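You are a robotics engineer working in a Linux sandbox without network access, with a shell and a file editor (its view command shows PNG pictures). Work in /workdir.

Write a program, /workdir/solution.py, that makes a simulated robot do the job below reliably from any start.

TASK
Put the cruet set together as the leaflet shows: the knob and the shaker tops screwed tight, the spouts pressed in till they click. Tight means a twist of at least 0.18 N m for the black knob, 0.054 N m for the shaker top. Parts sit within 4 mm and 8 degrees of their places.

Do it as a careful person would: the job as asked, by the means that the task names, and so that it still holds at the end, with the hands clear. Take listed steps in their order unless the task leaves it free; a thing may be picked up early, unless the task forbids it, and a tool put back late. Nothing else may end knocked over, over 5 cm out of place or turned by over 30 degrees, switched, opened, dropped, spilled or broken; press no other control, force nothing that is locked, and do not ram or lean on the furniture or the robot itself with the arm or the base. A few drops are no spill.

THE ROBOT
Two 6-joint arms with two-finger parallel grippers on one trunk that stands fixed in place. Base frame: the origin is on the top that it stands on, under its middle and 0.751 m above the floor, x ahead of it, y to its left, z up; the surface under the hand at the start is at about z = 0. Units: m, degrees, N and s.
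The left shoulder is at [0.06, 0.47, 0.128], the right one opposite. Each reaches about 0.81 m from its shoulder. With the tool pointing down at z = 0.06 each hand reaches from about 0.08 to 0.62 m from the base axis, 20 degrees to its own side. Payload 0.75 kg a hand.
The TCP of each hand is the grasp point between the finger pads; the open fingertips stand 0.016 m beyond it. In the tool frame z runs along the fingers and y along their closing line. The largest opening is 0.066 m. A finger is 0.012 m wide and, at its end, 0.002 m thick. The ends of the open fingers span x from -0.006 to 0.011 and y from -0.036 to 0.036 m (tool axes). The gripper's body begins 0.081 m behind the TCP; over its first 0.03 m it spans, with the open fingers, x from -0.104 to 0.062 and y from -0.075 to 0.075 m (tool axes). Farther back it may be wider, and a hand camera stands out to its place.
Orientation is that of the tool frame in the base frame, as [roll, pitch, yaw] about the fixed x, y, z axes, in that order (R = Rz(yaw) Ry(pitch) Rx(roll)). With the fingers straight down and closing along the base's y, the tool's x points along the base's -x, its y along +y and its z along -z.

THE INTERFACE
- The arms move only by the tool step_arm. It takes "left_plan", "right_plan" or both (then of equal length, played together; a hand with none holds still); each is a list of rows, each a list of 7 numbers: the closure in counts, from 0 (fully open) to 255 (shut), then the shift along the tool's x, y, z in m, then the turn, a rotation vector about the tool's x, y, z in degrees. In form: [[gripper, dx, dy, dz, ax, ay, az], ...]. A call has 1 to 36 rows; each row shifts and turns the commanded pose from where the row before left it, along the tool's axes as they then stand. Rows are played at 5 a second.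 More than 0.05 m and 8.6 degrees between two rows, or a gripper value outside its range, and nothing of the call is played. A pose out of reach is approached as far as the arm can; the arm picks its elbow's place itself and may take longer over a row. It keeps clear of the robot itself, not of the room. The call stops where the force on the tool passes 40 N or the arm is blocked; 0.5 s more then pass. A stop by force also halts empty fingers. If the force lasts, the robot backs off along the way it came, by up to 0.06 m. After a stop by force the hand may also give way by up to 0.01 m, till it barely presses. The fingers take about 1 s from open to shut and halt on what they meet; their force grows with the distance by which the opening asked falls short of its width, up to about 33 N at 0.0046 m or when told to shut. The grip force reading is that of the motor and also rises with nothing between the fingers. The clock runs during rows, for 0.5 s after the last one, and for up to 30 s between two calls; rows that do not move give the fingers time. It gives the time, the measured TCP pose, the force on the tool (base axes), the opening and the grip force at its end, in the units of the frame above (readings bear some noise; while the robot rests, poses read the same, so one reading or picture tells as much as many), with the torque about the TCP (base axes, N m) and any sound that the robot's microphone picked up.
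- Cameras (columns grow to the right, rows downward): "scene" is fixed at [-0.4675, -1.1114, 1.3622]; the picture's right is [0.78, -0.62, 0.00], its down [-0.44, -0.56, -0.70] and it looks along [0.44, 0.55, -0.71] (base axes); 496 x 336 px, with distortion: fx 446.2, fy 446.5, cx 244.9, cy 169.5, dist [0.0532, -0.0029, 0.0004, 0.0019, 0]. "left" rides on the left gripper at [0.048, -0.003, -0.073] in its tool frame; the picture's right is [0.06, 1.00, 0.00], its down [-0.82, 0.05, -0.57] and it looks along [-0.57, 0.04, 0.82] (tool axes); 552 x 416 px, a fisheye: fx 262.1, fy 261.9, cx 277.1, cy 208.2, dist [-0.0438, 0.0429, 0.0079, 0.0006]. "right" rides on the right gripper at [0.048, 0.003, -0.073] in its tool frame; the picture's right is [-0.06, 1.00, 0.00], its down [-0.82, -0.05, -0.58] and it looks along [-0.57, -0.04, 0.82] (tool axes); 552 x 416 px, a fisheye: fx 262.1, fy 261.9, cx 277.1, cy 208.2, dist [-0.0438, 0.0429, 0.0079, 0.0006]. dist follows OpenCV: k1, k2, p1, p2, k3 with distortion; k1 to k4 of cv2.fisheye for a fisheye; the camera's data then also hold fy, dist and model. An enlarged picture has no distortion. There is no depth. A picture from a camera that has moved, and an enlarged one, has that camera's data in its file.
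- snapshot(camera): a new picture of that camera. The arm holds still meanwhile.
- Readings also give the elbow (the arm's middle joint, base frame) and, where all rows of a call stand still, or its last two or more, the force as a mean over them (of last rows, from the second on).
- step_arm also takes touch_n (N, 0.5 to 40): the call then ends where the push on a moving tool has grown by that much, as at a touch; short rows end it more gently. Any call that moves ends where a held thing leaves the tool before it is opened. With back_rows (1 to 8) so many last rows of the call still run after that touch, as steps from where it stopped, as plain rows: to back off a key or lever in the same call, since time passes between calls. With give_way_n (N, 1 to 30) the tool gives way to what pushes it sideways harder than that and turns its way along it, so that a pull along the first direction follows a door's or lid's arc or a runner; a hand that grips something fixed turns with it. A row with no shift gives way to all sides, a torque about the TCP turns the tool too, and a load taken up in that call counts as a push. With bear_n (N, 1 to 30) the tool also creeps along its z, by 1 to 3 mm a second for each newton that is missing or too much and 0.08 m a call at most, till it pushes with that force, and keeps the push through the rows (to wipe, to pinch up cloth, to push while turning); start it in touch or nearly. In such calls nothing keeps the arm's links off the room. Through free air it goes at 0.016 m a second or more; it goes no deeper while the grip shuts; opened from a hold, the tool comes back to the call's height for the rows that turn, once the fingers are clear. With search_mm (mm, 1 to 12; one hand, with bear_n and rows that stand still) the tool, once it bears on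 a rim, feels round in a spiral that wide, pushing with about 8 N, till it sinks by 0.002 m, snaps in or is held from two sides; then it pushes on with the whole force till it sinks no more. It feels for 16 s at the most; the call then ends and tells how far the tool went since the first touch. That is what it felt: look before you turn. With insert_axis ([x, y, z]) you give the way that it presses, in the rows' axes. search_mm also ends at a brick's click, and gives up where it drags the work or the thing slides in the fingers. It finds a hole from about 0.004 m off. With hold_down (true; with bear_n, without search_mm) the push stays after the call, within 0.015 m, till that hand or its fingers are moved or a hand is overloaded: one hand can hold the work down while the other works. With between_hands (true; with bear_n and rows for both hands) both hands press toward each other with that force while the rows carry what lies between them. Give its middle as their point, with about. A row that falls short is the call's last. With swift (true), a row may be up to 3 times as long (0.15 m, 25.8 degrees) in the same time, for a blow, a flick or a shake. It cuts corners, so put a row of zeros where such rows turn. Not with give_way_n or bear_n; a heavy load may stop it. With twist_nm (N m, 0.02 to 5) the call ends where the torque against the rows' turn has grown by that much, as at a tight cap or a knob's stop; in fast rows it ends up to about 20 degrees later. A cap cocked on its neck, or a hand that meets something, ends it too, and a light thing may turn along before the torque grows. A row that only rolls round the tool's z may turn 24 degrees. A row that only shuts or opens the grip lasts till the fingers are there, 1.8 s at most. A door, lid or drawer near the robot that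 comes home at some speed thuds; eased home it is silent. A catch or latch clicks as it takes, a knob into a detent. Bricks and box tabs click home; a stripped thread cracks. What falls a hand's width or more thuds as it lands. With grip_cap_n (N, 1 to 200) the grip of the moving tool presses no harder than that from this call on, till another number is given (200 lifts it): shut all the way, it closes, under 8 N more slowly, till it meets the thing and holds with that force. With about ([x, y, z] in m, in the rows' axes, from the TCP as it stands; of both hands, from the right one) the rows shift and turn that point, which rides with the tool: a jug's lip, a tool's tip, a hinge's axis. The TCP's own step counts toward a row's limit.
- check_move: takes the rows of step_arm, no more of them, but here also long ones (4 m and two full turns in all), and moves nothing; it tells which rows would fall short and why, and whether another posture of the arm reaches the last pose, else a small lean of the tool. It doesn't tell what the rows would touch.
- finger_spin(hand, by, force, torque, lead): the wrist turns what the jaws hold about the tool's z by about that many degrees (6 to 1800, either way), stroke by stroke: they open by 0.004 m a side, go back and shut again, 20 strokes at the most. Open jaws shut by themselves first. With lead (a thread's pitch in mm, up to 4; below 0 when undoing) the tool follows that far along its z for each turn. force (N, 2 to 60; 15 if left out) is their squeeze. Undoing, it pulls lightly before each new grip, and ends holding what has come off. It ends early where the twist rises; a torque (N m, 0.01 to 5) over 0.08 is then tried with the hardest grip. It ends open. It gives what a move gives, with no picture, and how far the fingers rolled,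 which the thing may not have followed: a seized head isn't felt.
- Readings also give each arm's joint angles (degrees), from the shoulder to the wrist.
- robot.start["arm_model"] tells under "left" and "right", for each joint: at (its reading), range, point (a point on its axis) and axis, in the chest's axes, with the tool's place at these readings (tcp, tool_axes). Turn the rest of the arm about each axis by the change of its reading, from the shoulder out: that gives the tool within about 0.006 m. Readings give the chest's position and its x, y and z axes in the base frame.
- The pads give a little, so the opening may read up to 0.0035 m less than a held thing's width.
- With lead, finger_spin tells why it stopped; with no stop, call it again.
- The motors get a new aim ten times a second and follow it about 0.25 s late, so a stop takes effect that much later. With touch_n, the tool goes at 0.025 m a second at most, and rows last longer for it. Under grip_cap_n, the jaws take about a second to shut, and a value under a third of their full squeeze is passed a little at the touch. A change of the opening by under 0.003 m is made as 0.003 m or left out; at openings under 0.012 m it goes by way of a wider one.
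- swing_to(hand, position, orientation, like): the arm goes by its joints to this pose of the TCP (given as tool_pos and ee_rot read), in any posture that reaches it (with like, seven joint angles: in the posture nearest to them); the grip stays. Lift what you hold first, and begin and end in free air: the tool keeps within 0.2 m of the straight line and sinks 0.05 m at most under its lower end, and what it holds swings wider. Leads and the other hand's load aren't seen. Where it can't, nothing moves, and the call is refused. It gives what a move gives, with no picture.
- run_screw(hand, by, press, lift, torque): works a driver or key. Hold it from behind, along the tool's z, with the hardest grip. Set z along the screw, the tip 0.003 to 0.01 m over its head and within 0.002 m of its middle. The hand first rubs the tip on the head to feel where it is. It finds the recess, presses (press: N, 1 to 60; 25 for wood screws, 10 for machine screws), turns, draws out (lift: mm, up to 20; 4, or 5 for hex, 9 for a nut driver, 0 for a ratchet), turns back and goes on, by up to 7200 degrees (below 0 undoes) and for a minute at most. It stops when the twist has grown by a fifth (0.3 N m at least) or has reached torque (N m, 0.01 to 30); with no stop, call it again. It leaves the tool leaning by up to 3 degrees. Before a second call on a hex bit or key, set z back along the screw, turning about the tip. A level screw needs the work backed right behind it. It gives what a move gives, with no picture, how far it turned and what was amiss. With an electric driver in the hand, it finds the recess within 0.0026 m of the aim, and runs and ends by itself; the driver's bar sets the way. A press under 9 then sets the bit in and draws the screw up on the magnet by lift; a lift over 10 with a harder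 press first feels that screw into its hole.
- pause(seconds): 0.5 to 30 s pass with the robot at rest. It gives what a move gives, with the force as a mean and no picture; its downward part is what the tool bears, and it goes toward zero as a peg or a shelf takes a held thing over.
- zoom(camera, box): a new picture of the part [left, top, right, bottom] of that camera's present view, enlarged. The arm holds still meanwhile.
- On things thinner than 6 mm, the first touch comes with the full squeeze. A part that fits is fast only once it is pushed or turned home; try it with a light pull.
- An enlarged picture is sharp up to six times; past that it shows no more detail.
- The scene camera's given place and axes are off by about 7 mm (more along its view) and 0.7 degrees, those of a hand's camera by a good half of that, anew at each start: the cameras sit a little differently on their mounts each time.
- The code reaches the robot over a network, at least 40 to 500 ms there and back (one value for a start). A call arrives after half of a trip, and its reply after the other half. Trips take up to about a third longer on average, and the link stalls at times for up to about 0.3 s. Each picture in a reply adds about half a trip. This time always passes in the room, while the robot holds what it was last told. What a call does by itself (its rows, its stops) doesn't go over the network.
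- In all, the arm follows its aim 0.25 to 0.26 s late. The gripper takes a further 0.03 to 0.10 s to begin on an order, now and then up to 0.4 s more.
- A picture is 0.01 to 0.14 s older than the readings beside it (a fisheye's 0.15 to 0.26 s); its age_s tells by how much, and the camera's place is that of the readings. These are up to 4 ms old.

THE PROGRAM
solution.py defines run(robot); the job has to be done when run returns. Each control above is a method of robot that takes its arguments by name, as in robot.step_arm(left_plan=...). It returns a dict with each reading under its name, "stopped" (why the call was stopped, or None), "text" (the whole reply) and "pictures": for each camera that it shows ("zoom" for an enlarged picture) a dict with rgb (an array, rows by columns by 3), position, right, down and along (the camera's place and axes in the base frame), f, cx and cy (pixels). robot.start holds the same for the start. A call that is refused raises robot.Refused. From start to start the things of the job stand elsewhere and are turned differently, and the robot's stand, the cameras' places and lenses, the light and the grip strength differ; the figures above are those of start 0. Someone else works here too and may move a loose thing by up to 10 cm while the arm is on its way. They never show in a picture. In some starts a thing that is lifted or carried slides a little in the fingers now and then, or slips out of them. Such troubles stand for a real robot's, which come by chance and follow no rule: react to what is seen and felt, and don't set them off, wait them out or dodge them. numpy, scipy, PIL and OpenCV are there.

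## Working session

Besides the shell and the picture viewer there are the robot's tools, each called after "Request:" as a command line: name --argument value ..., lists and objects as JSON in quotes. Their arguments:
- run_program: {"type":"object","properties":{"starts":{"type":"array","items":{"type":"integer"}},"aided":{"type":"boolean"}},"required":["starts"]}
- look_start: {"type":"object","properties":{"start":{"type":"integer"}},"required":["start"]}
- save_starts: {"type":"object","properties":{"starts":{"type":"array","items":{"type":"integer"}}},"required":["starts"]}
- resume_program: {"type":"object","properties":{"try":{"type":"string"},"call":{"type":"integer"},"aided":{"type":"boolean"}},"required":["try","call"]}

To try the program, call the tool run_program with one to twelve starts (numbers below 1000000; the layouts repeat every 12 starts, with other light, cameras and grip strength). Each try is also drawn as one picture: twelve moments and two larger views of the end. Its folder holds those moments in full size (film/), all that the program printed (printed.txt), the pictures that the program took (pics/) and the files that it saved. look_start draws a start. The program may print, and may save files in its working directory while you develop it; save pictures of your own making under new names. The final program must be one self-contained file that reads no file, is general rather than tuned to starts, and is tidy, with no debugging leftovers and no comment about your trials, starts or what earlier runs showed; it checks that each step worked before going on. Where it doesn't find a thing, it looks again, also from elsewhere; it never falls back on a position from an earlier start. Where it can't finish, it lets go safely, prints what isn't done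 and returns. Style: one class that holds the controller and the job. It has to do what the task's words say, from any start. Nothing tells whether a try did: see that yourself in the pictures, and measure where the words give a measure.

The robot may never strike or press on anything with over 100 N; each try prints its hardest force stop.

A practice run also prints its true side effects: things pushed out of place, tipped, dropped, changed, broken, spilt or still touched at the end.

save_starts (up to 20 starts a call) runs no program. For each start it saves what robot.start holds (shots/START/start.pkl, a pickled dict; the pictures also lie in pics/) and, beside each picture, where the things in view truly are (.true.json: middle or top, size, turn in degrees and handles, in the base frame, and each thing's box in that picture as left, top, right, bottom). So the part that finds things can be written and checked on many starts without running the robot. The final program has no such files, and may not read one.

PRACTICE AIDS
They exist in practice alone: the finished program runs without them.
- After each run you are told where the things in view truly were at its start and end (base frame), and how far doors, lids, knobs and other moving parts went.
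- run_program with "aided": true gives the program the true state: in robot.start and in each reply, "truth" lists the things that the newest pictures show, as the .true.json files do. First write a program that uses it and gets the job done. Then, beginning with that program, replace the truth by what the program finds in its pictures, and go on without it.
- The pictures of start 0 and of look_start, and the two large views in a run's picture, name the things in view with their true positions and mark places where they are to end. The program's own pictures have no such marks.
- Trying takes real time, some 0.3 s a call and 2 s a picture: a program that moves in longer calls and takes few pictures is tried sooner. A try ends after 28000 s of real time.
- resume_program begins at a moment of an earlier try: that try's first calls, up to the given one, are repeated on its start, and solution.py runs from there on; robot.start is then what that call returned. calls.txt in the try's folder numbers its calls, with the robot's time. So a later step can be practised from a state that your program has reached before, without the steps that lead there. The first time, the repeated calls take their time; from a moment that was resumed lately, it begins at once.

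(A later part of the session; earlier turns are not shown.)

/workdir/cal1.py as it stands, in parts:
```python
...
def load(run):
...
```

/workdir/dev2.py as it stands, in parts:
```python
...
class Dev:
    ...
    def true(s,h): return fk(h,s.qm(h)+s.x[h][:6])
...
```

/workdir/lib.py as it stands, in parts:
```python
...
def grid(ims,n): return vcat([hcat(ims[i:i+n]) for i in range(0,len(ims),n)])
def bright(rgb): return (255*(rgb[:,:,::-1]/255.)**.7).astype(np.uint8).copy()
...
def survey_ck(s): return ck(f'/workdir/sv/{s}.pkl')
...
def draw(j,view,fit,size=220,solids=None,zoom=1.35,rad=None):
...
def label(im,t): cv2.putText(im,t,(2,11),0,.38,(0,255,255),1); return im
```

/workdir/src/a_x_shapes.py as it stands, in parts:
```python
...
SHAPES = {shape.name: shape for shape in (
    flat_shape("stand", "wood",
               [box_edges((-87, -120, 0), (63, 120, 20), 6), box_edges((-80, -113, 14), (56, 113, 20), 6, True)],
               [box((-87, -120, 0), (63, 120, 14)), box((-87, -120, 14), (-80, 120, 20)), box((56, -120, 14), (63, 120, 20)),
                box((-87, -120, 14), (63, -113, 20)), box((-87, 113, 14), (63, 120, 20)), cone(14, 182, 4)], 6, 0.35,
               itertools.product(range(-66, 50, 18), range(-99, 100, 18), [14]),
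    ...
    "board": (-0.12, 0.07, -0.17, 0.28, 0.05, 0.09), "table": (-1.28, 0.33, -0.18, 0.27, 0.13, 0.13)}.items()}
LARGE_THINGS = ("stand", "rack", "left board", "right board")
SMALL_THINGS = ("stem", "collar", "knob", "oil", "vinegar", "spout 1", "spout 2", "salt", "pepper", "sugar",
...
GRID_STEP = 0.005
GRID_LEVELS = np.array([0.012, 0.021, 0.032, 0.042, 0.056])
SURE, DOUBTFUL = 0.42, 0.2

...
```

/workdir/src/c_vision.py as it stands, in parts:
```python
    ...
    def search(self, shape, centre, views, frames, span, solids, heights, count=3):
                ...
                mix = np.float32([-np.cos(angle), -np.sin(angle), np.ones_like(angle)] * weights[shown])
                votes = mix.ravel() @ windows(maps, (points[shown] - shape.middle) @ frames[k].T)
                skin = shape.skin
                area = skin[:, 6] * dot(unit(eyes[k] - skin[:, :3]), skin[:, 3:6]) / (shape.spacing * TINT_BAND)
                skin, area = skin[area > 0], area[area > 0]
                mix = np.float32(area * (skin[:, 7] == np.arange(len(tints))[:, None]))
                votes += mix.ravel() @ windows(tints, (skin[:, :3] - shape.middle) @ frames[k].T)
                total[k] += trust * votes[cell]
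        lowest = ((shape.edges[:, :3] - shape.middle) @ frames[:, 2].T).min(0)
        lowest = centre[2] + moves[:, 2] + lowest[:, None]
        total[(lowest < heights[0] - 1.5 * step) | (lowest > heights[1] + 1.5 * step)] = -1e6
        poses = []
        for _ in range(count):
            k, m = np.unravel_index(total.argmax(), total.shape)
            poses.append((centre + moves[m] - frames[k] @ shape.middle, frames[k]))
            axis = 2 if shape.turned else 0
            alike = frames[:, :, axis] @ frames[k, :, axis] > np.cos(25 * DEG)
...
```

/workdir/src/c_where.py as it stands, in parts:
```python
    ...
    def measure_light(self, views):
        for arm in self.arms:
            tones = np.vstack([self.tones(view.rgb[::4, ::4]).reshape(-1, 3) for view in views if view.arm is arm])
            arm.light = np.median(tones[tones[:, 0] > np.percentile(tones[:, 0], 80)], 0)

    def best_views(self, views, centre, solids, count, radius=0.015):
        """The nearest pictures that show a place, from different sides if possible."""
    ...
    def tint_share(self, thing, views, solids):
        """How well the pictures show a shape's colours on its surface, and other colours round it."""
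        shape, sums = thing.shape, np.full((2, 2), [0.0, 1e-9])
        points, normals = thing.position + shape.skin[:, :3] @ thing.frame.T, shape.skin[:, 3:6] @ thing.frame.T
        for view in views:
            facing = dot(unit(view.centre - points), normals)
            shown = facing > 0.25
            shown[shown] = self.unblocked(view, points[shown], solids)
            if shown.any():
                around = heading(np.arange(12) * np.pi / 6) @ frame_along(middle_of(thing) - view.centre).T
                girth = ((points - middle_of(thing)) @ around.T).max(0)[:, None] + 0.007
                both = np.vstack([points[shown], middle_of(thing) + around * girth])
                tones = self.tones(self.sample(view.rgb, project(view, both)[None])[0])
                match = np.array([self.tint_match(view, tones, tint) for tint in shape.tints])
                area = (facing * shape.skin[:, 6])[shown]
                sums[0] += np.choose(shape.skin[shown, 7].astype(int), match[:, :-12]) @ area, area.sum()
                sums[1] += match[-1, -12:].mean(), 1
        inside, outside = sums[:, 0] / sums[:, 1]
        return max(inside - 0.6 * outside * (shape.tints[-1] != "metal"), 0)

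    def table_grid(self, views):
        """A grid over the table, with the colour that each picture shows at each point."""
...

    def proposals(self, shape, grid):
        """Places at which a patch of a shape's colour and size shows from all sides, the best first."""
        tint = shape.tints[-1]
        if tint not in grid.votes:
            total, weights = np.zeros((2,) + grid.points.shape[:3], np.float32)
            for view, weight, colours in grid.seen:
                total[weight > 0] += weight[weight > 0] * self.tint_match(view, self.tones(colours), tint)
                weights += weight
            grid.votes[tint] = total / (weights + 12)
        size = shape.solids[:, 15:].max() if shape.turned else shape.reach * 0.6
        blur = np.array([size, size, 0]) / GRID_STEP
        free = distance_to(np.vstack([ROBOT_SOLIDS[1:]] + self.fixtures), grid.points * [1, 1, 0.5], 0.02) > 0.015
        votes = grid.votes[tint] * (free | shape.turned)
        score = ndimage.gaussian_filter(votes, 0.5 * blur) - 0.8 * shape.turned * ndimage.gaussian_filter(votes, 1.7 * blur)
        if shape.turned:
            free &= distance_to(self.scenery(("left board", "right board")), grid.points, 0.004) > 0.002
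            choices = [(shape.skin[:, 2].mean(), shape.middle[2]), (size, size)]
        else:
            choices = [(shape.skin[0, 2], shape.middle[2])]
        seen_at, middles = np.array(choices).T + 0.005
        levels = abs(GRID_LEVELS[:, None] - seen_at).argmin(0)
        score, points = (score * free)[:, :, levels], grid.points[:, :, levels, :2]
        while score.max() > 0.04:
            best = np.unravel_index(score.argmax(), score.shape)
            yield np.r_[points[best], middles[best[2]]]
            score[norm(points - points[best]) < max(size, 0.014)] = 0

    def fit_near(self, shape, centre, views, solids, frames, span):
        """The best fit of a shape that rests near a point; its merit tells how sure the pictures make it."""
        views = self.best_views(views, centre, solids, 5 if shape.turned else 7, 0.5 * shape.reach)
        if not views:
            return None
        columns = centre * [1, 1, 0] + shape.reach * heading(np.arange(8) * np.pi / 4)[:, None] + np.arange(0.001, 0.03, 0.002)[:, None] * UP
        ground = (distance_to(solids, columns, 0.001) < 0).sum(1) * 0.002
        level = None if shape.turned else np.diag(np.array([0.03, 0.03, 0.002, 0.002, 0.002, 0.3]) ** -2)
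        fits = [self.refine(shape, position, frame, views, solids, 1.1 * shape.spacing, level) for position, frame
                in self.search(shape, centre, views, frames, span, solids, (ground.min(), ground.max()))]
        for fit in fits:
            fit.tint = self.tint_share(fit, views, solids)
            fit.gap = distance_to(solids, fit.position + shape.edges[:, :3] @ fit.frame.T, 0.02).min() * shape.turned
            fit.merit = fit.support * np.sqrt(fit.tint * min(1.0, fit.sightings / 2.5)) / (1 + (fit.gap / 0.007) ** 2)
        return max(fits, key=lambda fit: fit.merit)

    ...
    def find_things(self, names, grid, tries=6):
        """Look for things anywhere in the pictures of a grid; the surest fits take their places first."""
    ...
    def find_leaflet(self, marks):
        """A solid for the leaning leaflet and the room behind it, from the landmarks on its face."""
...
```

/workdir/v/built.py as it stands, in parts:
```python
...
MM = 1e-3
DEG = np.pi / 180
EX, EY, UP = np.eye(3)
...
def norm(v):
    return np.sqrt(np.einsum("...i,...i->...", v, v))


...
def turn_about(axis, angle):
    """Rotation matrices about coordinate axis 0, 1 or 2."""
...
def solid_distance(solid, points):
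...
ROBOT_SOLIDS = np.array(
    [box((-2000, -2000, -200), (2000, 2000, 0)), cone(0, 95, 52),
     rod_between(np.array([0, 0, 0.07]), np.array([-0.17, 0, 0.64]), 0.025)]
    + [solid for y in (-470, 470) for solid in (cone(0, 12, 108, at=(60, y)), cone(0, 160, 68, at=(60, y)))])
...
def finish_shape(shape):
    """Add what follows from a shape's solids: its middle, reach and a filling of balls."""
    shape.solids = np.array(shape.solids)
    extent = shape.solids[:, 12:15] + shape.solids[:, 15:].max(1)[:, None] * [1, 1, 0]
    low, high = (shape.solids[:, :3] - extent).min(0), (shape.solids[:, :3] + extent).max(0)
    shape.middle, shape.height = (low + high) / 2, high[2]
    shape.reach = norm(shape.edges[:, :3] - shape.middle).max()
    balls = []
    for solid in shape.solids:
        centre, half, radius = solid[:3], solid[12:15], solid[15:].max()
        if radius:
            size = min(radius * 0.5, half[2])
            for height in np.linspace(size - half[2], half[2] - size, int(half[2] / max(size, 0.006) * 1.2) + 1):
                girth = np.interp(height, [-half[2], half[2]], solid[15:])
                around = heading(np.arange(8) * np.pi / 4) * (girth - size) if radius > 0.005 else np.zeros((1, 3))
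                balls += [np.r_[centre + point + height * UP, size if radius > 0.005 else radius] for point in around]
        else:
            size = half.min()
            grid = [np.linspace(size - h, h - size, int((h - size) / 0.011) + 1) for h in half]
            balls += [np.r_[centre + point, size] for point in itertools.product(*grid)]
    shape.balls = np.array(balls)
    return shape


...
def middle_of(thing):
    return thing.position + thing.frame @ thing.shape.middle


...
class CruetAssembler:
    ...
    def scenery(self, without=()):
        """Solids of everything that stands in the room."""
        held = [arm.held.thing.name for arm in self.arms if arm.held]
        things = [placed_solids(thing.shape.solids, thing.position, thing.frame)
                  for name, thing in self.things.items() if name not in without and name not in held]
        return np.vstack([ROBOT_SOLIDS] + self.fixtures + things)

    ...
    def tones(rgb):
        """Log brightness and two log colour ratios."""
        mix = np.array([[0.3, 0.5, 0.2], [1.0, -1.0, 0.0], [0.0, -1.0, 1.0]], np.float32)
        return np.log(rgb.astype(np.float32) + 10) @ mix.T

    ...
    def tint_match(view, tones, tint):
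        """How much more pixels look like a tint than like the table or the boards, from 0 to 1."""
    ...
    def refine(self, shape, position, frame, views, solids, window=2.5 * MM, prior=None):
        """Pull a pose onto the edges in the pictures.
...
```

View /workdir/start0/pics/000_scene.png

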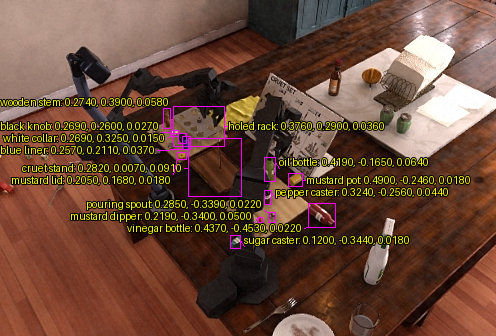

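```bash
cd /workdir; cat t_fit2.py; ls v sv runs | head -150; python3 - <<'E'
import json
print(json.dumps(json.load(open('/workdir/shots/0/pics/000_scene.true.json')) if __import__('os').path.exists('/workdir/shots/0/pics/000_scene.true.json') else None)[:3500])
E
ls shots/0 shots/0/pics
```

```text
from t_fit import *
def to_cal(s,c):
    x=np.load(f'/workdir/sv/{s}_sim.npy'); c=np.array(c,float)
    return c+[x[0]-x[2]*c[1]+x[3]*(c[0]-.3),x[1]+x[2]*(c[0]-.3)+x[3]*c[1],-.0006]
if __name__=='__main__':
  for s in map(int,sys.argv[1:]):
    j=survey_ck(s); out=[]
    for n,L in j.truth.items():
      for t in L:
        sh=SHAPES[NAMES[n]]; c=to_cal(s,t['centre']); V=bestviews(j,c)
        if not sh.turned:
            F=turn_about(2,(t['yaw']+90)*DEG); P=[(c-F@sh.middle,F)]
        else: P=j.search(sh,c,V,attitudes([0] if t['tilt']==0 else [t['tilt'],180-t['tilt']],12),.003,ROBOT_SOLIDS)
        f=max((j.refine(sh,p,F,V,ROBOT_SOLIDS) for p,F in P),key=lambda f:f.support)
        out.append((sh.name,f.position,f.frame,f.support,t))
    pickle.dump(out,open(f'sv/{s}_fits.pkl','wb'))
runs:
002_start1
003_start0
004_start0
005_start0
006_start0
007_start0
007_start1
007_start5
008_start5
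009_start0
010_start0
011_start0
011_start6
012_start0
013_start0
013_start1
013_start10
013_start11
013_start2
013_start3
013_start4
013_start5
013_start6
013_start7
013_start8
013_start9
014_start9
015_start9

sv:
0.pkl
0_fits.pkl
0_inv.pkl
0_sim.npy
1.pkl
10.pkl
10_fits.pkl
10_inv.pkl
10_sim.npy
11.pkl
11_fits.pkl
11_inv.pkl
11_sim.npy
1_fits.pkl
1_inv.pkl
1_sim.npy
2.pkl
2_fits.pkl
2_inv.pkl
2_sim.npy
3.pkl
3_fits.pkl
3_inv.pkl
3_sim.npy
4.pkl
4_fits.pkl
4_inv.pkl
4_sim.npy
5.pkl
5_fits.pkl
5_inv.pkl
5_sim.npy
6.pkl
6_fits.pkl
6_inv.pkl
6_sim.npy
7.pkl
7_fits.pkl
7_inv.pkl
7_res.pkl
7_sim.npy
8.pkl
8_fits.pkl
8_inv.pkl
8_sim.npy
9.pkl
9_fits.pkl
9_inv.pkl
9_res.pkl
9_sim.npy

v:
a.txt
all_left.png
all_right.png
all_scene.png
b.txt
built.py
col.pkl
fits.pkl
inv0.png
inv1.png
inv10.png
inv11.png
inv2.png
inv3.png
inv4.png
inv5.png
inv6.png
inv7.png
inv8.png
inv9.png
m.png
m2.png
m3.png
mask_l.png
mask_r.png
n.png
o_bottle.png
o_caster.png
o_dipper.png
o_knob.png
o_lid.png
o_liner.png
o_pot.png
o_spout.png
o_top.png
pts.npy
s0_left.png
s0_right.png
s0_scene.png
s1.txt
s10_left.png
s10_right.png
s10_scene.png
s11_left.png
s11_right.png
s11_scene.png
s1_left.png
s1_right.png
s1_scene.png
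s2.txt
s2_left.png
s2_right.png
s2_scene.png
s3_left.png
s3_right.png
s3_scene.png
s4_left.png
s4_right.png
s4_scene.png
s5_left.png
s5_right.png
s5_scene.png
s6_left.png
s6_right.png
s6_scene.png
s7_left.png
s7_right.png
{"time_s": 0.0, "things": [{"name": "cruet stand", "centre": [0.282, 0.007, 0.091], "size": [0.24, 0.15, 0.182], "yaw": -92.0, "tilt": 0, "foot_top_z": [0.0, 0.182], "box": [188, 138, 241, 196]}, {"name": "holed rack", "centre": [0.376, 0.29, 0.036], "size": [0.224, 0.134, 0.052], "yaw": -90.0, "tilt": 0, "foot_top_z": [0.01, 0.062], "box": [173, 106, 224, 146]}, {"name": "wooden stem", "centre": [0.274, 0.39, 0.058], "size": [0.022, 0.021, 0.095], "yaw": -90.0, "tilt": 0, "foot_top_z": [0.01, 0.105], "box": [163, 108, 170, 128]}, {"name": "white collar", "centre": [0.269, 0.325, 0.015], "size": [0.032, 0.03, 0.01], "yaw": -90.0, "tilt": 0, "foot_top_z": [0.01, 0.02], "box": [171, 130, 178, 136]}, {"name": "oil bottle", "centre": [0.419, -0.165, 0.064], "size": [0.044, 0.044, 0.108], "yaw": 56.0, "tilt": 0, "foot_top_z": [0.01, 0.118], "box": [264, 157, 275, 181]}, {"name": "vinegar bottle", "centre": [0.437, -0.453, 0.022], "size": [0.044, 0.044, 0.108], "yaw": -177.0, "tilt": 90, "foot_top_z": [-0.004, 0.047], "box": [308, 203, 335, 227]}, {"name": "salt caster", "centre": [0.339, -0.18, 0.044], "size": [0.036, 0.036, 0.067], "yaw": -75.0, "tilt": 0, "foot_top_z": [0.01, 0.077]}, {"name": "pepper caster", "centre": [0.324, -0.256, 0.044], "size": [0.036, 0.036, 0.067], "yaw": 153.0, "tilt": 0, "foot_top_z": [0.01, 0.077], "box": [264, 190, 271, 204]}, {"name": "sugar caster", "centre": [0.12, -0.344, 0.018], "size": [0.036, 0.036, 0.067], "yaw": -87.0, "tilt": 90, "foot_top_z": [-0.003, 0.038], "box": [230, 235, 240, 248]}, {"name": "mustard pot", "centre":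 [0.49, -0.246, 0.018], "size": [0.036, 0.036, 0.046], "yaw": -88.0, "tilt": 90, "foot_top_z": [-0.006, 0.042], "box": [288, 173, 302, 186]}, {"name": "blue liner", "centre": [0.257, 0.211, 0.037], "size": [0.028, 0.028, 0.054], "yaw": 113.0, "tilt": 0, "foot_top_z": [0.01, 0.064], "box": [182, 136, 190, 149]}, {"name": "mustard lid", "centre": [0.205, 0.168, 0.018], "size": [0.032, 0.03, 0.016], "yaw": -93.0, "tilt": 0, "foot_top_z": [0.01, 0.026], "box": [177, 152, 186, 159]}, {"name": "mustard dipper", "centre": [0.219, -0.34, 0.05], "size": [0.015, 0.015, 0.044], "yaw": -90.0, "tilt": 0, "foot_top_z": [0.028, 0.072], "box": [258, 217, 262, 222]}, {"name": "black knob", "centre": [0.269, 0.26, 0.027], "size": [0.034, 0.034, 0.034], "yaw": -90.0, "tilt": 0, "foot_top_z": [0.01, 0.044], "box": [178, 133, 186, 143]}, {"name": "pouring spout", "centre": [0.285, -0.339, 0.022], "size": [0.025, 0.025, 0.048], "yaw": -114.0, "tilt": 91, "foot_top_z": [0.009, 0.035], "box": [268, 212, 275, 222]}, {"name": "pouring spout", "centre": [0.251, -0.241, 0.022], "size": [0.025, 0.025, 0.048], "yaw": 102.0, "tilt": 91, "foot_top_z": [0.009, 0.035]}]}
shots/0:
pics
start.pkl

shots/0/pics:
000_left.json
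000_left.png
000_left.true.json
000_right.json
000_right.png
000_right.true.json
000_scene.json
000_scene.png
000_scene.true.json
```

```bash
cd /workdir; cat t_ortho.py; cat t_fit.py | head -30; python3 - <<'E'
from lib import *
j=survey_ck(6)
cv2.imwrite('v/m.png',grid([cv2.resize(bright(v.rgb),None,fx=.62,fy=.62,interpolation=cv2.INTER_AREA) for v in j.views],5))
E
```

```text
from lib import *
def ortho(j,z=.01,step=.0012):
    xs=np.arange(.52,.08,-step); ys=np.arange(.52,-.52,-step)
    P=np.stack([*np.meshgrid(xs,ys,indexing='ij'),np.full((len(xs),len(ys)),z)],-1)
    best=np.zeros(P.shape[:2]); im=np.zeros(P.shape,np.uint8)
    for v in j.views:
        d=P-v.centre; w=-d[...,2]**3/norm(d)**5
        ok=j.unblocked(v,P[::4,::4].reshape(-1,3),ROBOT_SOLIDS[:1]).reshape(P[::4,::4].shape[:2]); ok=cv2.erode(np.kron(ok,np.ones((4,4))).astype(np.uint8),np.ones((9,9)))[:len(xs),:len(ys)]
        w=w*ok; c=j.sample(v.rgb,project(v,P)); m=w>best; im[m]=c[m]; best=np.maximum(best,w)
    return im
if __name__=='__main__':
    cv2.imwrite('v/m.png',grid([label(bright(ortho(survey_ck(int(s)))),s) for s in sys.argv[1:]],2))
from lib import *
def bestviews(j,c,n=5):
    sc=[]
    for v in j.views:
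        P=c+np.array([[0,0,0],[1,0,0],[-1,0,0],[0,1,0],[0,-1,0],[0,0,1]])*.015
        sc.append(j.unblocked(v,P,ROBOT_SOLIDS).mean()**2/norm(c-v.centre))
    return [j.views[i] for i in np.argsort(sc)[::-1][:n]]
if __name__=='__main__':
  out={}
  for s in map(int,sys.argv[1:]):
    j=survey_ck(s); ims=[]; out[s]=[]
    for n,L in j.truth.items():
      for t in L:
        sh=SHAPES[NAMES[n]]; c=np.array(t['centre']); V=bestviews(j,c); t0=time.process_time()
        if not sh.turned:
            F=turn_about(2,(t['yaw']+90)*DEG); P=[(c-F@sh.middle,F)]
        else: P=j.search(sh,c,V,attitudes([0] if t['tilt']==0 else [t['tilt'],180-t['tilt']],12),.004,ROBOT_SOLIDS)
        t1=time.process_time()
        f=max((j.refine(sh,p,F,V,ROBOT_SOLIDS) for p,F in P),key=lambda f:f.support)
        if len(sys.argv)<3: print('%-8s sup %.2f seen %.1f'%(sh.name,f.support,f.sightings),(f.position+f.frame@sh.middle-c)*1e3,'tilt %.1f (%d)'%(angle_between(f.frame[:,2],UP)/DEG,t['tilt']),np.sqrt(np.diag(f.spread))[:3]*1e3,'t %.2f %.2f'%(t1-t0,time.process_time()-t1))
        ims+=[label(draw(j,v,f,200),sh.name) for v in V[:3]]
        out[s].append((sh.name,f.position,f.frame,f.support,t))
    cv2.imwrite('v/m.png',grid(ims,9))
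  pickle.dump(out,open('v/fits.pkl','wb'))
```

View /workdir/v/m.png

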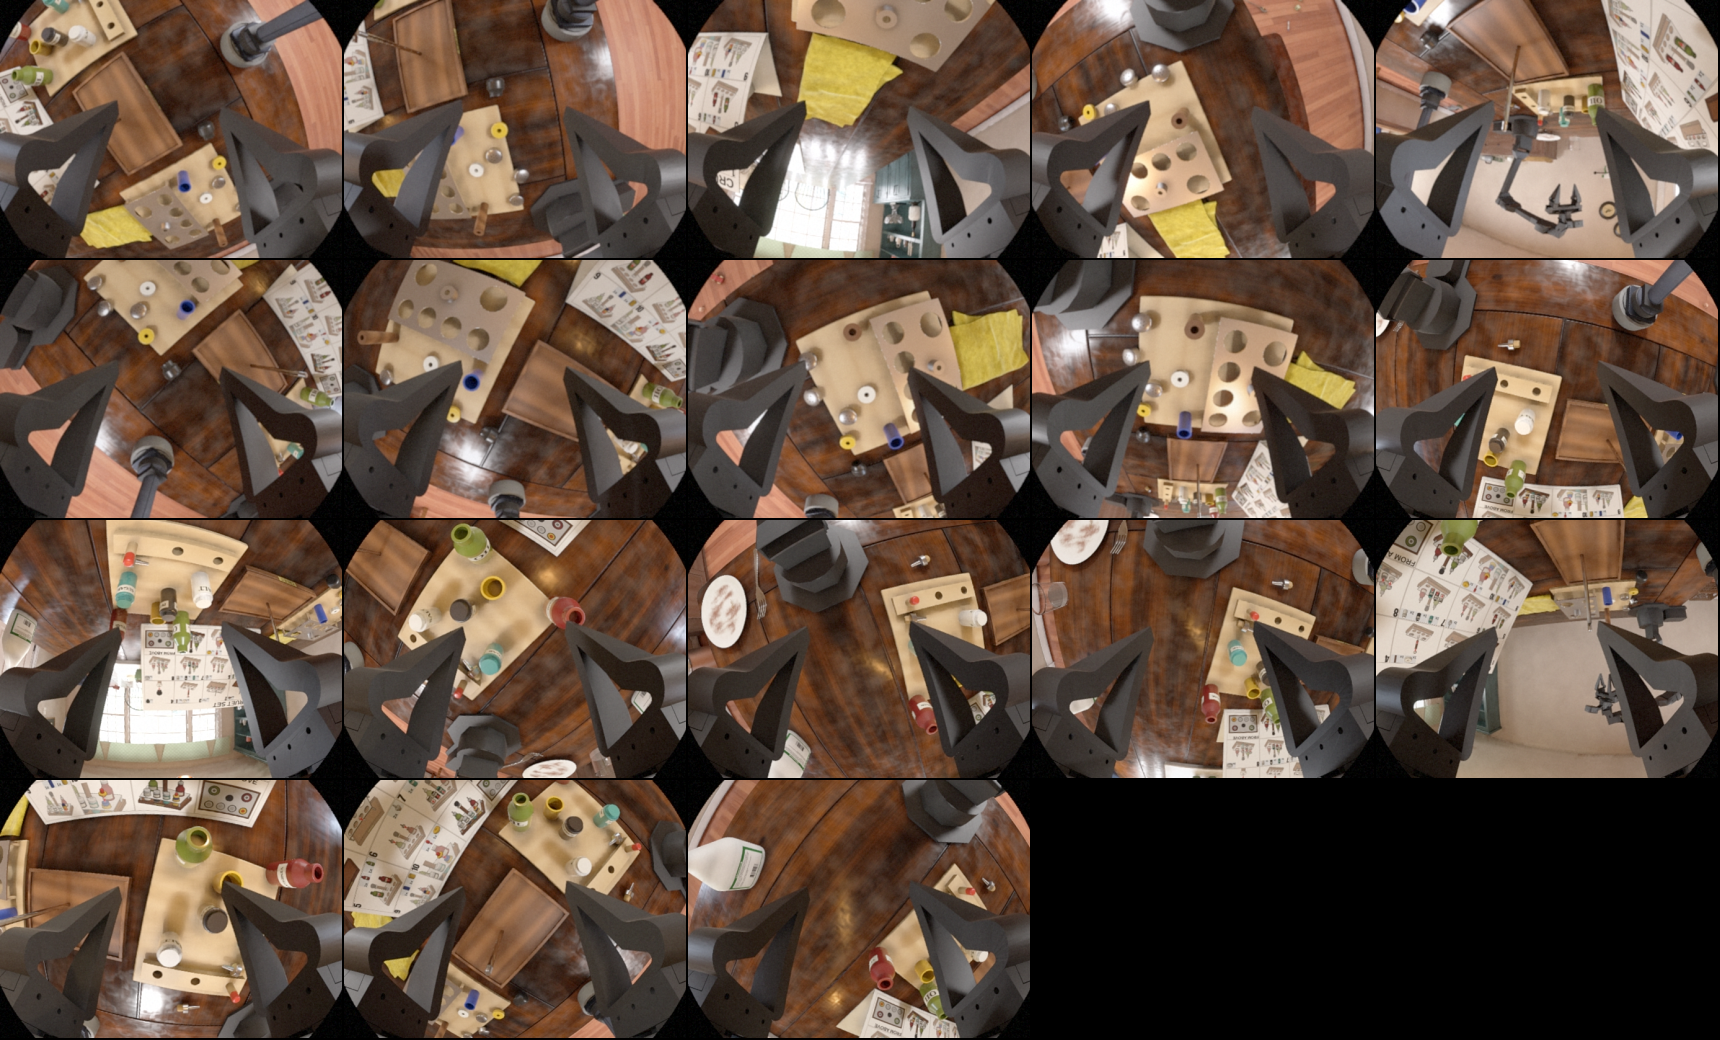

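```bash
cd /workdir; python3 - <<'E'
import re
p='src/c_where.py'; s=open(p).read()
s=s.replace('''        return max(inside - 0.6 * outside * (shape.tints[-1] != "metal"), 0)''','''        return max(inside - 0.6 * outside * (shape.turned and shape.tints[-1] != "metal"), 0)''')
s=s.replace('''        level = None if shape.turned else np.diag(np.array([0.03, 0.03, 0.002, 0.002, 0.002, 0.3]) ** -2)
''','''        level = None if shape.turned else np.diag(np.array([0.03, 0.03, 0.002, 0.002, 0.002, 0.3]) ** -2)
''')
open(p,'w').write(s)
E
cat > t_inv0.py <<'E'
from t_fit2 import *
ims=[]
for s in map(int,sys.argv[1:]):
    j=survey_ck(s); j.log=[]; j.measure_light(j.views); t0=time.process_time()
    j.fixtures=[j.find_leaflet(j.marks)]; g=j.table_grid(j.views); o=[]
    for n in ('left board','right board','stand','rack'):
        miss=j.find_things([n],g,3)
        if miss: o.append(n+' MISSING %s'%[round(u.merit,2) for u in j.log if u.shape.name==n]); continue
        f=j.things[n]; o.append('%s %.2f(%.2f) %s yaw %.1f'%(n[:5],f.merit,f.support,np.round(f.position/MM,1),np.arctan2(f.frame[1,0],f.frame[0,0])/DEG))
        if 'board' in n: ims+=[label(draw(j,v,f,300,j.scenery([n]),1.1),n) for v in j.best_views(j.views,middle_of(f),j.scenery([n]),2,.1)]
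    print(s,'cpu %.0f'%(time.process_time()-t0),' | '.join(o),flush=True)
cv2.imwrite('v/m%s.png'%sys.argv[1],grid(ims,4))
E
(timeout 500 python3 t_inv0.py 0 1 2 3 4 5 > v/a.txt &  timeout 500 python3 t_inv0.py 6 7 8 9 10 11 > v/b.txt; wait); cat v/a.txt v/b.txt
```

```text
0 cpu 17 left  0.42(0.50) [ 311.8 -251.5   -0. ] yaw -0.2 | right board MISSING [np.float64(0.46)] | stand 0.49(0.64) [291.5   5.3  -0.5] yaw -1.8 | rack MISSING [np.float64(0.14), np.float64(0.15), np.float64(0.11), np.float64(0.09), np.float64(0.16)]
1 cpu 14 left  0.34(0.47) [ 318.7 -286.5    0. ] yaw -179.9 | right 0.29(0.36) [293.2 292.    0.2] yaw -89.7 | stand 0.43(0.57) [341.5 -13.1  -0.1] yaw -73.0 | rack MISSING [np.float64(0.5)]
2 cpu 11 left  0.35(0.42) [ 315.1 -250.4    1.7] yaw 0.1 | right 0.25(0.30) [289.9 292.    0. ] yaw 90.4 | stand MISSING [np.float64(0.47)] | rack MISSING [np.float64(0.59)]
3 cpu 20 left  0.34(0.46) [312.6 294.3   1. ] yaw -89.1 | right 0.38(0.47) [ 322.1 -264.9   -0.5] yaw 0.8 | stand 0.49(0.63) [282.2 -10.    0. ] yaw -86.4 | rack MISSING [np.float64(0.16), np.float64(0.14), np.float64(0.15), np.float64(0.12), np.float64(0.13)]
4 cpu 12 left  0.41(0.50) [ 312.3 -287.     0.1] yaw 180.0 | right 0.22(0.30) [342.2 290.8   6.3] yaw -89.9 | stand 0.46(0.60) [270.1  13.9   0.4] yaw -179.4 | rack MISSING [np.float64(0.51)]
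5 cpu 17 left  0.40(0.48) [ 318.4 -250.1   -0.6] yaw 0.3 | right 0.21(0.26) [322.  311.6  12.5] yaw -179.3 | stand 0.50(0.66) [233.3 -33.   -0.1] yaw -78.9 | rack MISSING [np.float64(0.12), np.float64(0.17), np.float64(0.03), np.float64(0.15), np.float64(0.13)]
6 cpu 23 left  0.34(0.44) [ 313.1 -284.4   -1.1] yaw 175.1 | right 0.23(0.27) [352.7 309.5  -1.4] yaw -0.6 | stand 0.49(0.61) [325.2  -2.6   0.6] yaw -0.4 | rack 0.42(0.59) [394.4 287.4  10.3] yaw -0.3
7 cpu 21 left  0.31(0.36) [ 323.7 -279.3   -1.4] yaw -88.6 | right 0.24(0.30) [292.5 297.5  -0.4] yaw 91.3 | stand 0.49(0.61) [359.5 -22.5  -0.4] yaw -85.4 | rack MISSING [np.float64(0.13), np.float64(0.14), np.float64(0.13), np.float64(0.12), np.float64(0.15)]
8 cpu 12 left  0.35(0.42) [ 314.8 -249.    -0.3] yaw -0.3 | right 0.25(0.30) [293.8 291.9   0. ] yaw -90.3 | stand 0.55(0.66) [325.1 -14.4  -0.4] yaw 93.2 | rack MISSING [np.float64(0.14), np.float64(0.49)]
9 cpu 12 left  0.31(0.36) [ 316.  -252.1    1.3] yaw -0.6 | right 0.26(0.30) [295.2 290.5  -0.1] yaw 90.0 | stand 0.52(0.62) [334.6  -5.2   0.6] yaw -103.6 | rack MISSING [np.float64(0.59)]
10 cpu 19 left  0.31(0.39) [ 312.7 -248.5    1.4] yaw 0.5 | right 0.24(0.30) [306.  271.5   0.3] yaw 0.5 | stand 0.42(0.53) [243.4 -12.3   0.9] yaw -114.4 | rack MISSING [np.float64(0.12), np.float64(0.13), np.float64(0.14), np.float64(0.12), np.float64(0.13)]
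11 cpu 12 left  0.36(0.49) [ 320.4 -288.7    1.8] yaw 179.9 | right 0.26(0.31) [298.3 290.7   0. ] yaw 90.1 | stand 0.54(0.65) [226.   23.    0.9] yaw 110.0 | rack MISSING [np.float64(0.66)]
```

```bash
cd /workdir; cat > t_b.py <<'E'
from t_fit2 import *
ims=[]
for s in range(12):
    j=survey_ck(s); j.measure_light(j.views); g=j.table_grid(j.views)
    total, weights = np.zeros((2,) + g.points.shape[:3], np.float32)
    for view, weight, colours in g.seen:
        t=j.tones(colours)-view.arm.light
        total[weight > 0] += weight[weight > 0] * j.tint_match(view, j.tones(colours), 'board')
        weights += weight
    a=(total/(weights+12))[::-1,::-1,0]
    ims.append(label(cv2.resize(cv2.cvtColor((a*255).astype(np.uint8),cv2.COLOR_GRAY2BGR),None,fx=2.4,fy=2.4),str(s)))
cv2.imwrite('v/m.png',grid(ims,3))
E
timeout 300 python3 t_b.py
```

```text
(no output)
```

View /workdir/v/m.png

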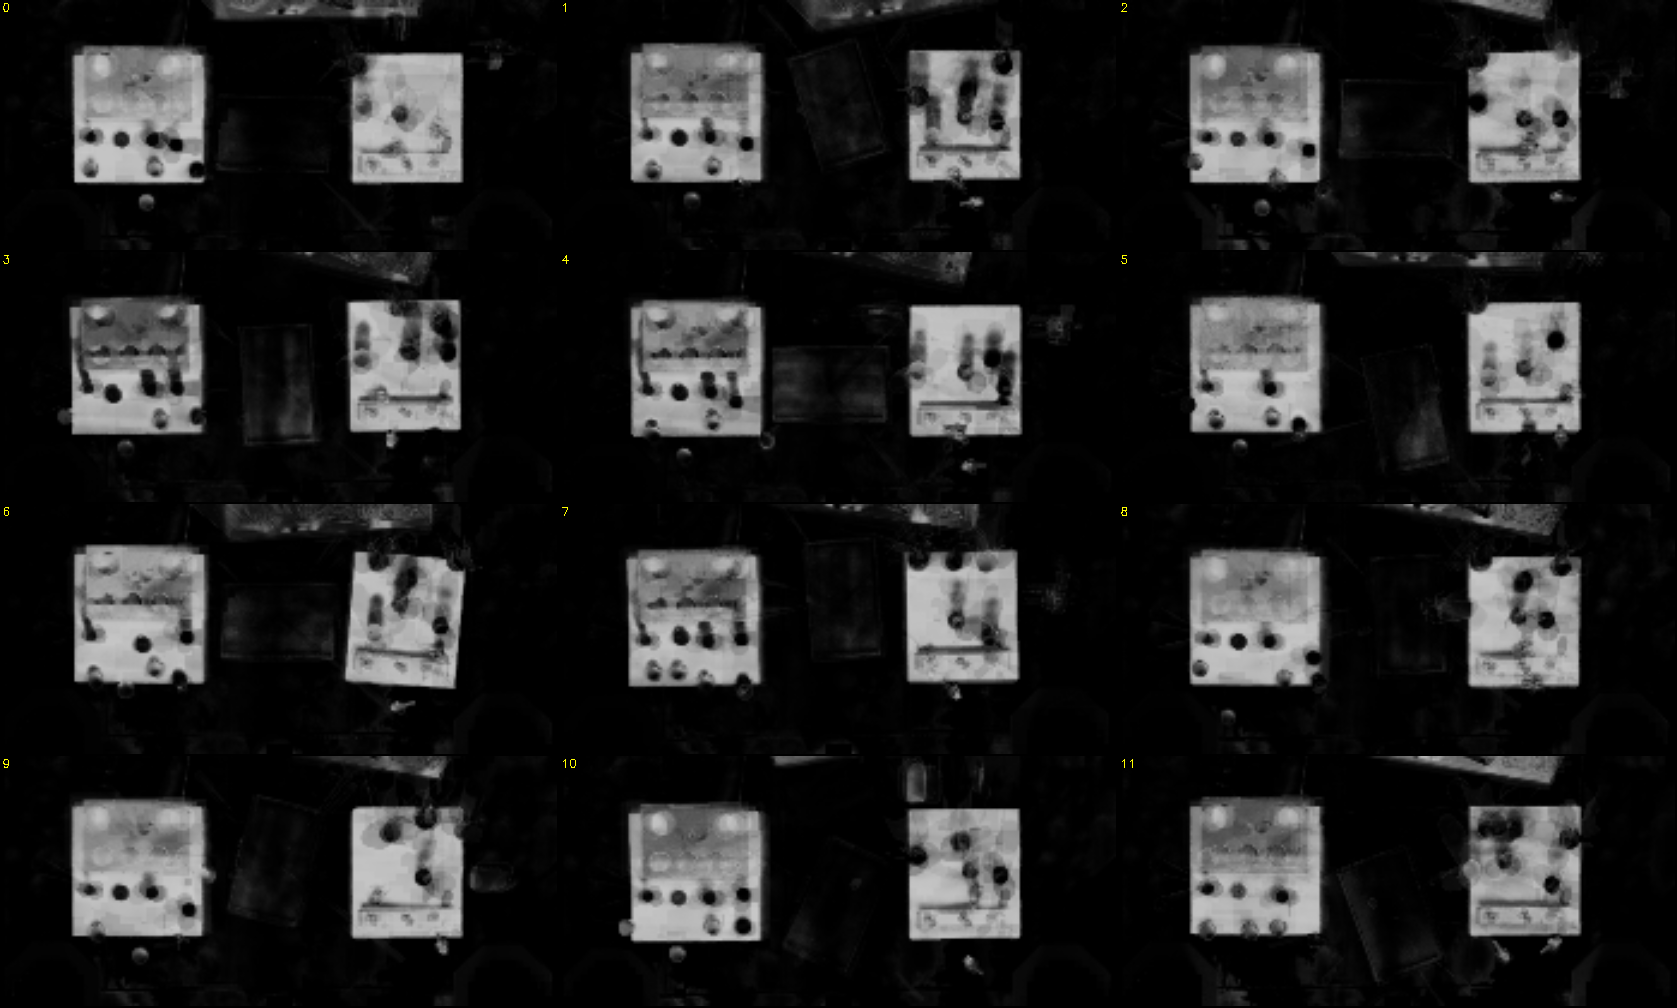

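```bash
cd /workdir; python3 - <<'E'
p='src/c_where.py'; s=open(p).read()
old=s[s.index('    def proposals(self'):s.index('        size = shape.solids[:, 15:].max() if shape.turned')]
new='''    def tint_votes(self, grid, tint):
        """For each grid point, how much the pictures agree that it has a colour."""
        if tint not in grid.votes:
            total, weights = np.zeros((2,) + grid.points.shape[:3], np.float32)
            for view, weight, colours in grid.seen:
                total[weight > 0] += weight[weight > 0] * self.tint_match(view, self.tones(colours), tint)
                weights += weight
            grid.votes[tint] = total / (weights + 12)
        return grid.votes[tint]

    def find_boards(self, grid):
        """The two boards show as light rectangles on the dark table."""
        light = np.minimum(self.tint_votes(grid, "board")[..., 0], 0.5) - 0.3
        marks = np.arange(-40, 41) * GRID_STEP
        cells = np.stack(np.meshgrid(marks, marks, [0.005], indexing="ij"), -1)[:, :, 0]
        frames = turn_about(2, np.arange(0, 180, 1.5) * DEG)
        for name in BOARDS:
            shape = SHAPES[name]
            masks = [np.clip(0.5 - solid_distance(shape.solids[0], cells @ frame) / GRID_STEP, 0, 1) for frame in frames]
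            scores = np.array([cv2.filter2D(light, -1, mask, borderType=cv2.BORDER_CONSTANT) for mask in masks])
            k, *cell = np.unravel_index(scores.argmax(), scores.shape)
            centre = grid.points[tuple(cell)][0] * [1, 1, 0]
            views = self.best_views([entry[0] for entry in grid.seen], centre + 0.01 * UP, ROBOT_SOLIDS, 7, 0.1)
            fit = max((self.refine(shape, centre, frames[k] @ turn_about(2, half), views, ROBOT_SOLIDS, 0.004, LEVEL)
                       for half in (0, np.pi)), key=lambda fit: fit.support)
            fit.name, self.things[name] = name, fit
            light[norm(grid.points[:, :, 0] - centre) < shape.reach] = -0.3

    def proposals(self, shape, grid):
        """Places at which a patch of a shape's colour and size shows from all sides, the best first."""
'''
s=s.replace(old,new)
s=s.replace('votes = grid.votes[tint] * (free | shape.turned)','votes = self.tint_votes(grid, shape.tints[-1]) * (free | shape.turned)')
s=s.replace('self.scenery(("left board", "right board"))','self.scenery(BOARDS)')
s=s.replace('''        level = None if shape.turned else np.diag(np.array([0.03, 0.03, 0.002, 0.002, 0.002, 0.3]) ** -2)
''','''        level = None if shape.turned else LEVEL
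''')
open(p,'w').write(s)
p='src/a_x_shapes.py'; s=open(p).read()
s=s.replace('LARGE_THINGS = ("stand", "rack", "left board", "right board")','BOARDS = ("plain board", "holder board")\nLARGE_THINGS = ("stand", "rack")')
s=s.replace('"left board"','"plain board"').replace('"right board"','"holder board"')
s=s.replace('SURE, DOUBTFUL =','LEVEL = np.diag(np.array([0.03, 0.03, 0.002, 0.002, 0.002, 0.3]) ** -2)\nSURE, DOUBTFUL =')
open(p,'w').write(s)
E
cat > t_inv0.py <<'E'
from t_fit2 import *
ims=[]
for s in map(int,sys.argv[1:]):
    j=survey_ck(s); j.log=[]; j.measure_light(j.views); t0=time.process_time()
    j.fixtures=[j.find_leaflet(j.marks)]; g=j.table_grid(j.views); o=[]
    j.find_boards(g); miss=j.find_things(LARGE_THINGS,g,3)
    for n in BOARDS+LARGE_THINGS:
        if n in miss: o.append(n+' MISSING %s'%[round(u.merit,2) for u in j.log if u.shape.name==n]); continue
        f=j.things[n]; o.append('%s (%.2f) %s yaw %.1f'%(n[:5],f.support,np.round(f.position/MM,1),np.arctan2(f.frame[1,0],f.frame[0,0])/DEG))
        if 'board' in n: ims+=[label(draw(j,v,f,300,j.scenery([n]),1.1),n) for v in j.best_views(j.views,middle_of(f),j.scenery([n]),2,.1)]
    print(s,'cpu %.0f'%(time.process_time()-t0),' | '.join(o),flush=True)
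cv2.imwrite('v/m%s.png'%sys.argv[1],grid(ims,4))
E
(timeout 500 python3 t_inv0.py 0 1 2 3 4 5 > v/a.txt &  timeout 500 python3 t_inv0.py 6 7 8 9 10 11 > v/b.txt; wait); cat v/a.txt v/b.txt
```

```text
0 cpu 17 plain (0.40) [309.6 288.9  -0.8] yaw -0.1 | holde (0.53) [ 311.3 -269.7   -1. ] yaw -0.3 | stand (0.64) [291.5   5.3  -0.5] yaw -1.8 | rack MISSING [np.float64(0.16), np.float64(0.15), np.float64(0.13), np.float64(0.1), np.float64(0.12)]
1 cpu 16 plain (0.41) [313.5 290.7   0.8] yaw 0.3 | holde (0.48) [ 318.3 -268.2   -0.8] yaw 0.3 | stand (0.57) [341.5 -13.1  -0.1] yaw -73.0 | rack MISSING [np.float64(0.11), np.float64(0.14), np.float64(0.14), np.float64(0.12), np.float64(0.15)]
2 cpu 17 plain (0.41) [310.1 290.9   0.7] yaw -179.7 | holde (0.46) [ 315.  -268.3    1.3] yaw 0.2 | stand (0.58) [321.9  -3.4   1.2] yaw -1.1 | rack MISSING [np.float64(0.14), np.float64(0.14), np.float64(0.14), np.float64(0.1), np.float64(0.13)]
3 cpu 17 plain (0.45) [312.5 295.2  -0.3] yaw -179.1 | holde (0.46) [ 322.1 -264.5   -0.4] yaw 0.7 | stand (0.63) [282.2 -10.    0. ] yaw -86.4 | rack MISSING [np.float64(0.16), np.float64(0.14), np.float64(0.15), np.float64(0.12), np.float64(0.13)]
4 cpu 17 plain (0.37) [307.9 291.3   1. ] yaw 90.2 | holde (0.44) [ 311.4 -267.9   -0.1] yaw 0.1 | stand (0.60) [270.1  13.9   0.4] yaw -179.4 | rack MISSING [np.float64(0.12), np.float64(0.13), np.float64(0.12), np.float64(0.13), np.float64(0.12)]
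5 cpu 17 plain (0.44) [315.2 290.9  -1.1] yaw -179.6 | holde (0.55) [ 318.5 -268.1   -1.2] yaw 0.2 | stand (0.66) [233.3 -33.   -0.1] yaw -78.9 | rack MISSING [np.float64(0.17), np.float64(0.17), np.float64(0.15), np.float64(0.12), np.float64(0.11)]
6 cpu 17 plain (0.38) [318.8 286.1   0.3] yaw 89.5 | holde (0.48) [ 316.1 -266.     0.5] yaw -4.8 | stand (0.61) [325.2  -2.6   0.6] yaw -0.4 | rack MISSING [np.float64(0.15), np.float64(0.12), np.float64(0.09), np.float64(0.13), np.float64(0.0)]
7 cpu 17 plain (0.36) [312.9 299.6  -0.5] yaw 1.3 | holde (0.42) [ 324.7 -261.6   -0.3] yaw 0.8 | stand (0.61) [359.5 -22.5  -0.4] yaw -85.4 | rack MISSING [np.float64(0.13), np.float64(0.14), np.float64(0.13), np.float64(0.11), np.float64(0.15)]
8 cpu 16 plain (0.40) [313.7 293.   -0.6] yaw 89.9 | holde (0.50) [ 314.6 -267.9   -0.7] yaw -0.1 | stand (0.66) [325.1 -14.4  -0.4] yaw 93.2 | rack MISSING [np.float64(0.13), np.float64(0.15), np.float64(0.12), np.float64(0.09), np.float64(0.12)]
9 cpu 16 plain (0.40) [315.8 289.    0.9] yaw 89.8 | holde (0.46) [ 315.6 -269.     0.7] yaw -0.1 | stand (0.62) [334.6  -5.2   0.6] yaw -103.6 | rack MISSING [np.float64(0.12), np.float64(0.13), np.float64(0.13), np.float64(0.09), np.float64(0.12)]
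10 cpu 17 plain (0.45) [304.9 291.7   0.5] yaw 0.5 | holde (0.46) [ 312.4 -265.8    1. ] yaw 0.5 | stand (0.53) [243.4 -12.3   0.9] yaw -114.4 | rack MISSING [np.float64(0.12), np.float64(0.13), np.float64(0.14), np.float64(0.1), np.float64(0.13)]
11 cpu 16 plain (0.37) [318.9 290.6   0.1] yaw 0.3 | holde (0.48) [ 319.5 -269.3    0.7] yaw 0.2 | stand (0.65) [226.   23.    0.9] yaw 110.0 | rack MISSING [np.float64(0.13), np.float64(0.15), np.float64(0.14), np.float64(0.11), np.float64(0.15)]
```

```bash
cd /workdir; python3 - <<'E'
p='src/a_world.py'; s=open(p).read()
s=s.replace('''    shape.balls = np.array(balls)
''','''    shape.balls = np.array(balls)
    shape.hull = shape.edges[:, :3] if shape.turned else np.array(list(itertools.product(*zip(low, high))))
''')
open(p,'w').write(s)
p='src/c_vision.py'; s=open(p).read()
s=s.replace('lowest = ((shape.edges[:, :3] - shape.middle) @ frames[:, 2].T).min(0)','lowest = ((shape.hull - shape.middle) @ frames[:, 2].T).min(0)')
open(p,'w').write(s)
p='t_inv.py'; s=open(p).read()
s=s.replace("miss=j.find_things(LARGE","j.find_boards(g); miss=j.find_things(LARGE")
open(p,'w').write(s)
E
(timeout 550 python3 t_inv.py 0 1 2 3 4 5 > v/a.txt &  timeout 550 python3 t_inv.py 6 7 8 9 10 11 > v/b.txt; wait); cat v/a.txt v/b.txt
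```

```text
Traceback (most recent call last):
  File "/workdir/t_inv.py", line 5, in <module>
    j.find_boards(g); miss=j.find_things(LARGE_THINGS,g,3)+j.find_things(SMALL_THINGS,g); L=j.fixtures[0][0]
                           ~~~~~~~~~~~~~^^^^^^^^^^^^^^^^^^
  File "/workdir/v/built.py", line 1329, in find_things
    fit = self.fit_near(shape, place, views, solids, frames, max(0.011, 0.4 * shape.reach))
  File "/workdir/v/built.py", line 1305, in fit_near
    in self.search(shape, centre, views, frames, span, solids, (ground.min(), ground.max()))]
       ~~~~~~~~~~~^^^^^^^^^^^^^^^^^^^^^^^^^^^^^^^^^^^^^^^^^^^^^^^^^^^^^^^^^^^^^^^^^^^^^^^^^^
  File "/workdir/v/built.py", line 1121, in search
    lowest = ((shape.hull - shape.middle) @ frames[:, 2].T).min(0)
               ^^^^^^^^^^
AttributeError: 'types.SimpleNamespace' object has no attribute 'hull'
Traceback (most recent call last):
  File "/workdir/t_inv.py", line 5, in <module>
    j.find_boards(g); miss=j.find_things(LARGE_THINGS,g,3)+j.find_things(SMALL_THINGS,g); L=j.fixtures[0][0]
                           ~~~~~~~~~~~~~^^^^^^^^^^^^^^^^^^
  File "/workdir/v/built.py", line 1329, in find_things
    fit = self.fit_near(shape, place, views, solids, frames, max(0.011, 0.4 * shape.reach))
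  File "/workdir/v/built.py", line 1305, in fit_near
    in self.search(shape, centre, views, frames, span, solids, (ground.min(), ground.max()))]
       ~~~~~~~~~~~^^^^^^^^^^^^^^^^^^^^^^^^^^^^^^^^^^^^^^^^^^^^^^^^^^^^^^^^^^^^^^^^^^^^^^^^^^
  File "/workdir/v/built.py", line 1121, in search
    lowest = ((shape.hull - shape.middle) @ frames[:, 2].T).min(0)
               ^^^^^^^^^^
AttributeError: 'types.SimpleNamespace' object has no attribute 'hull'
```

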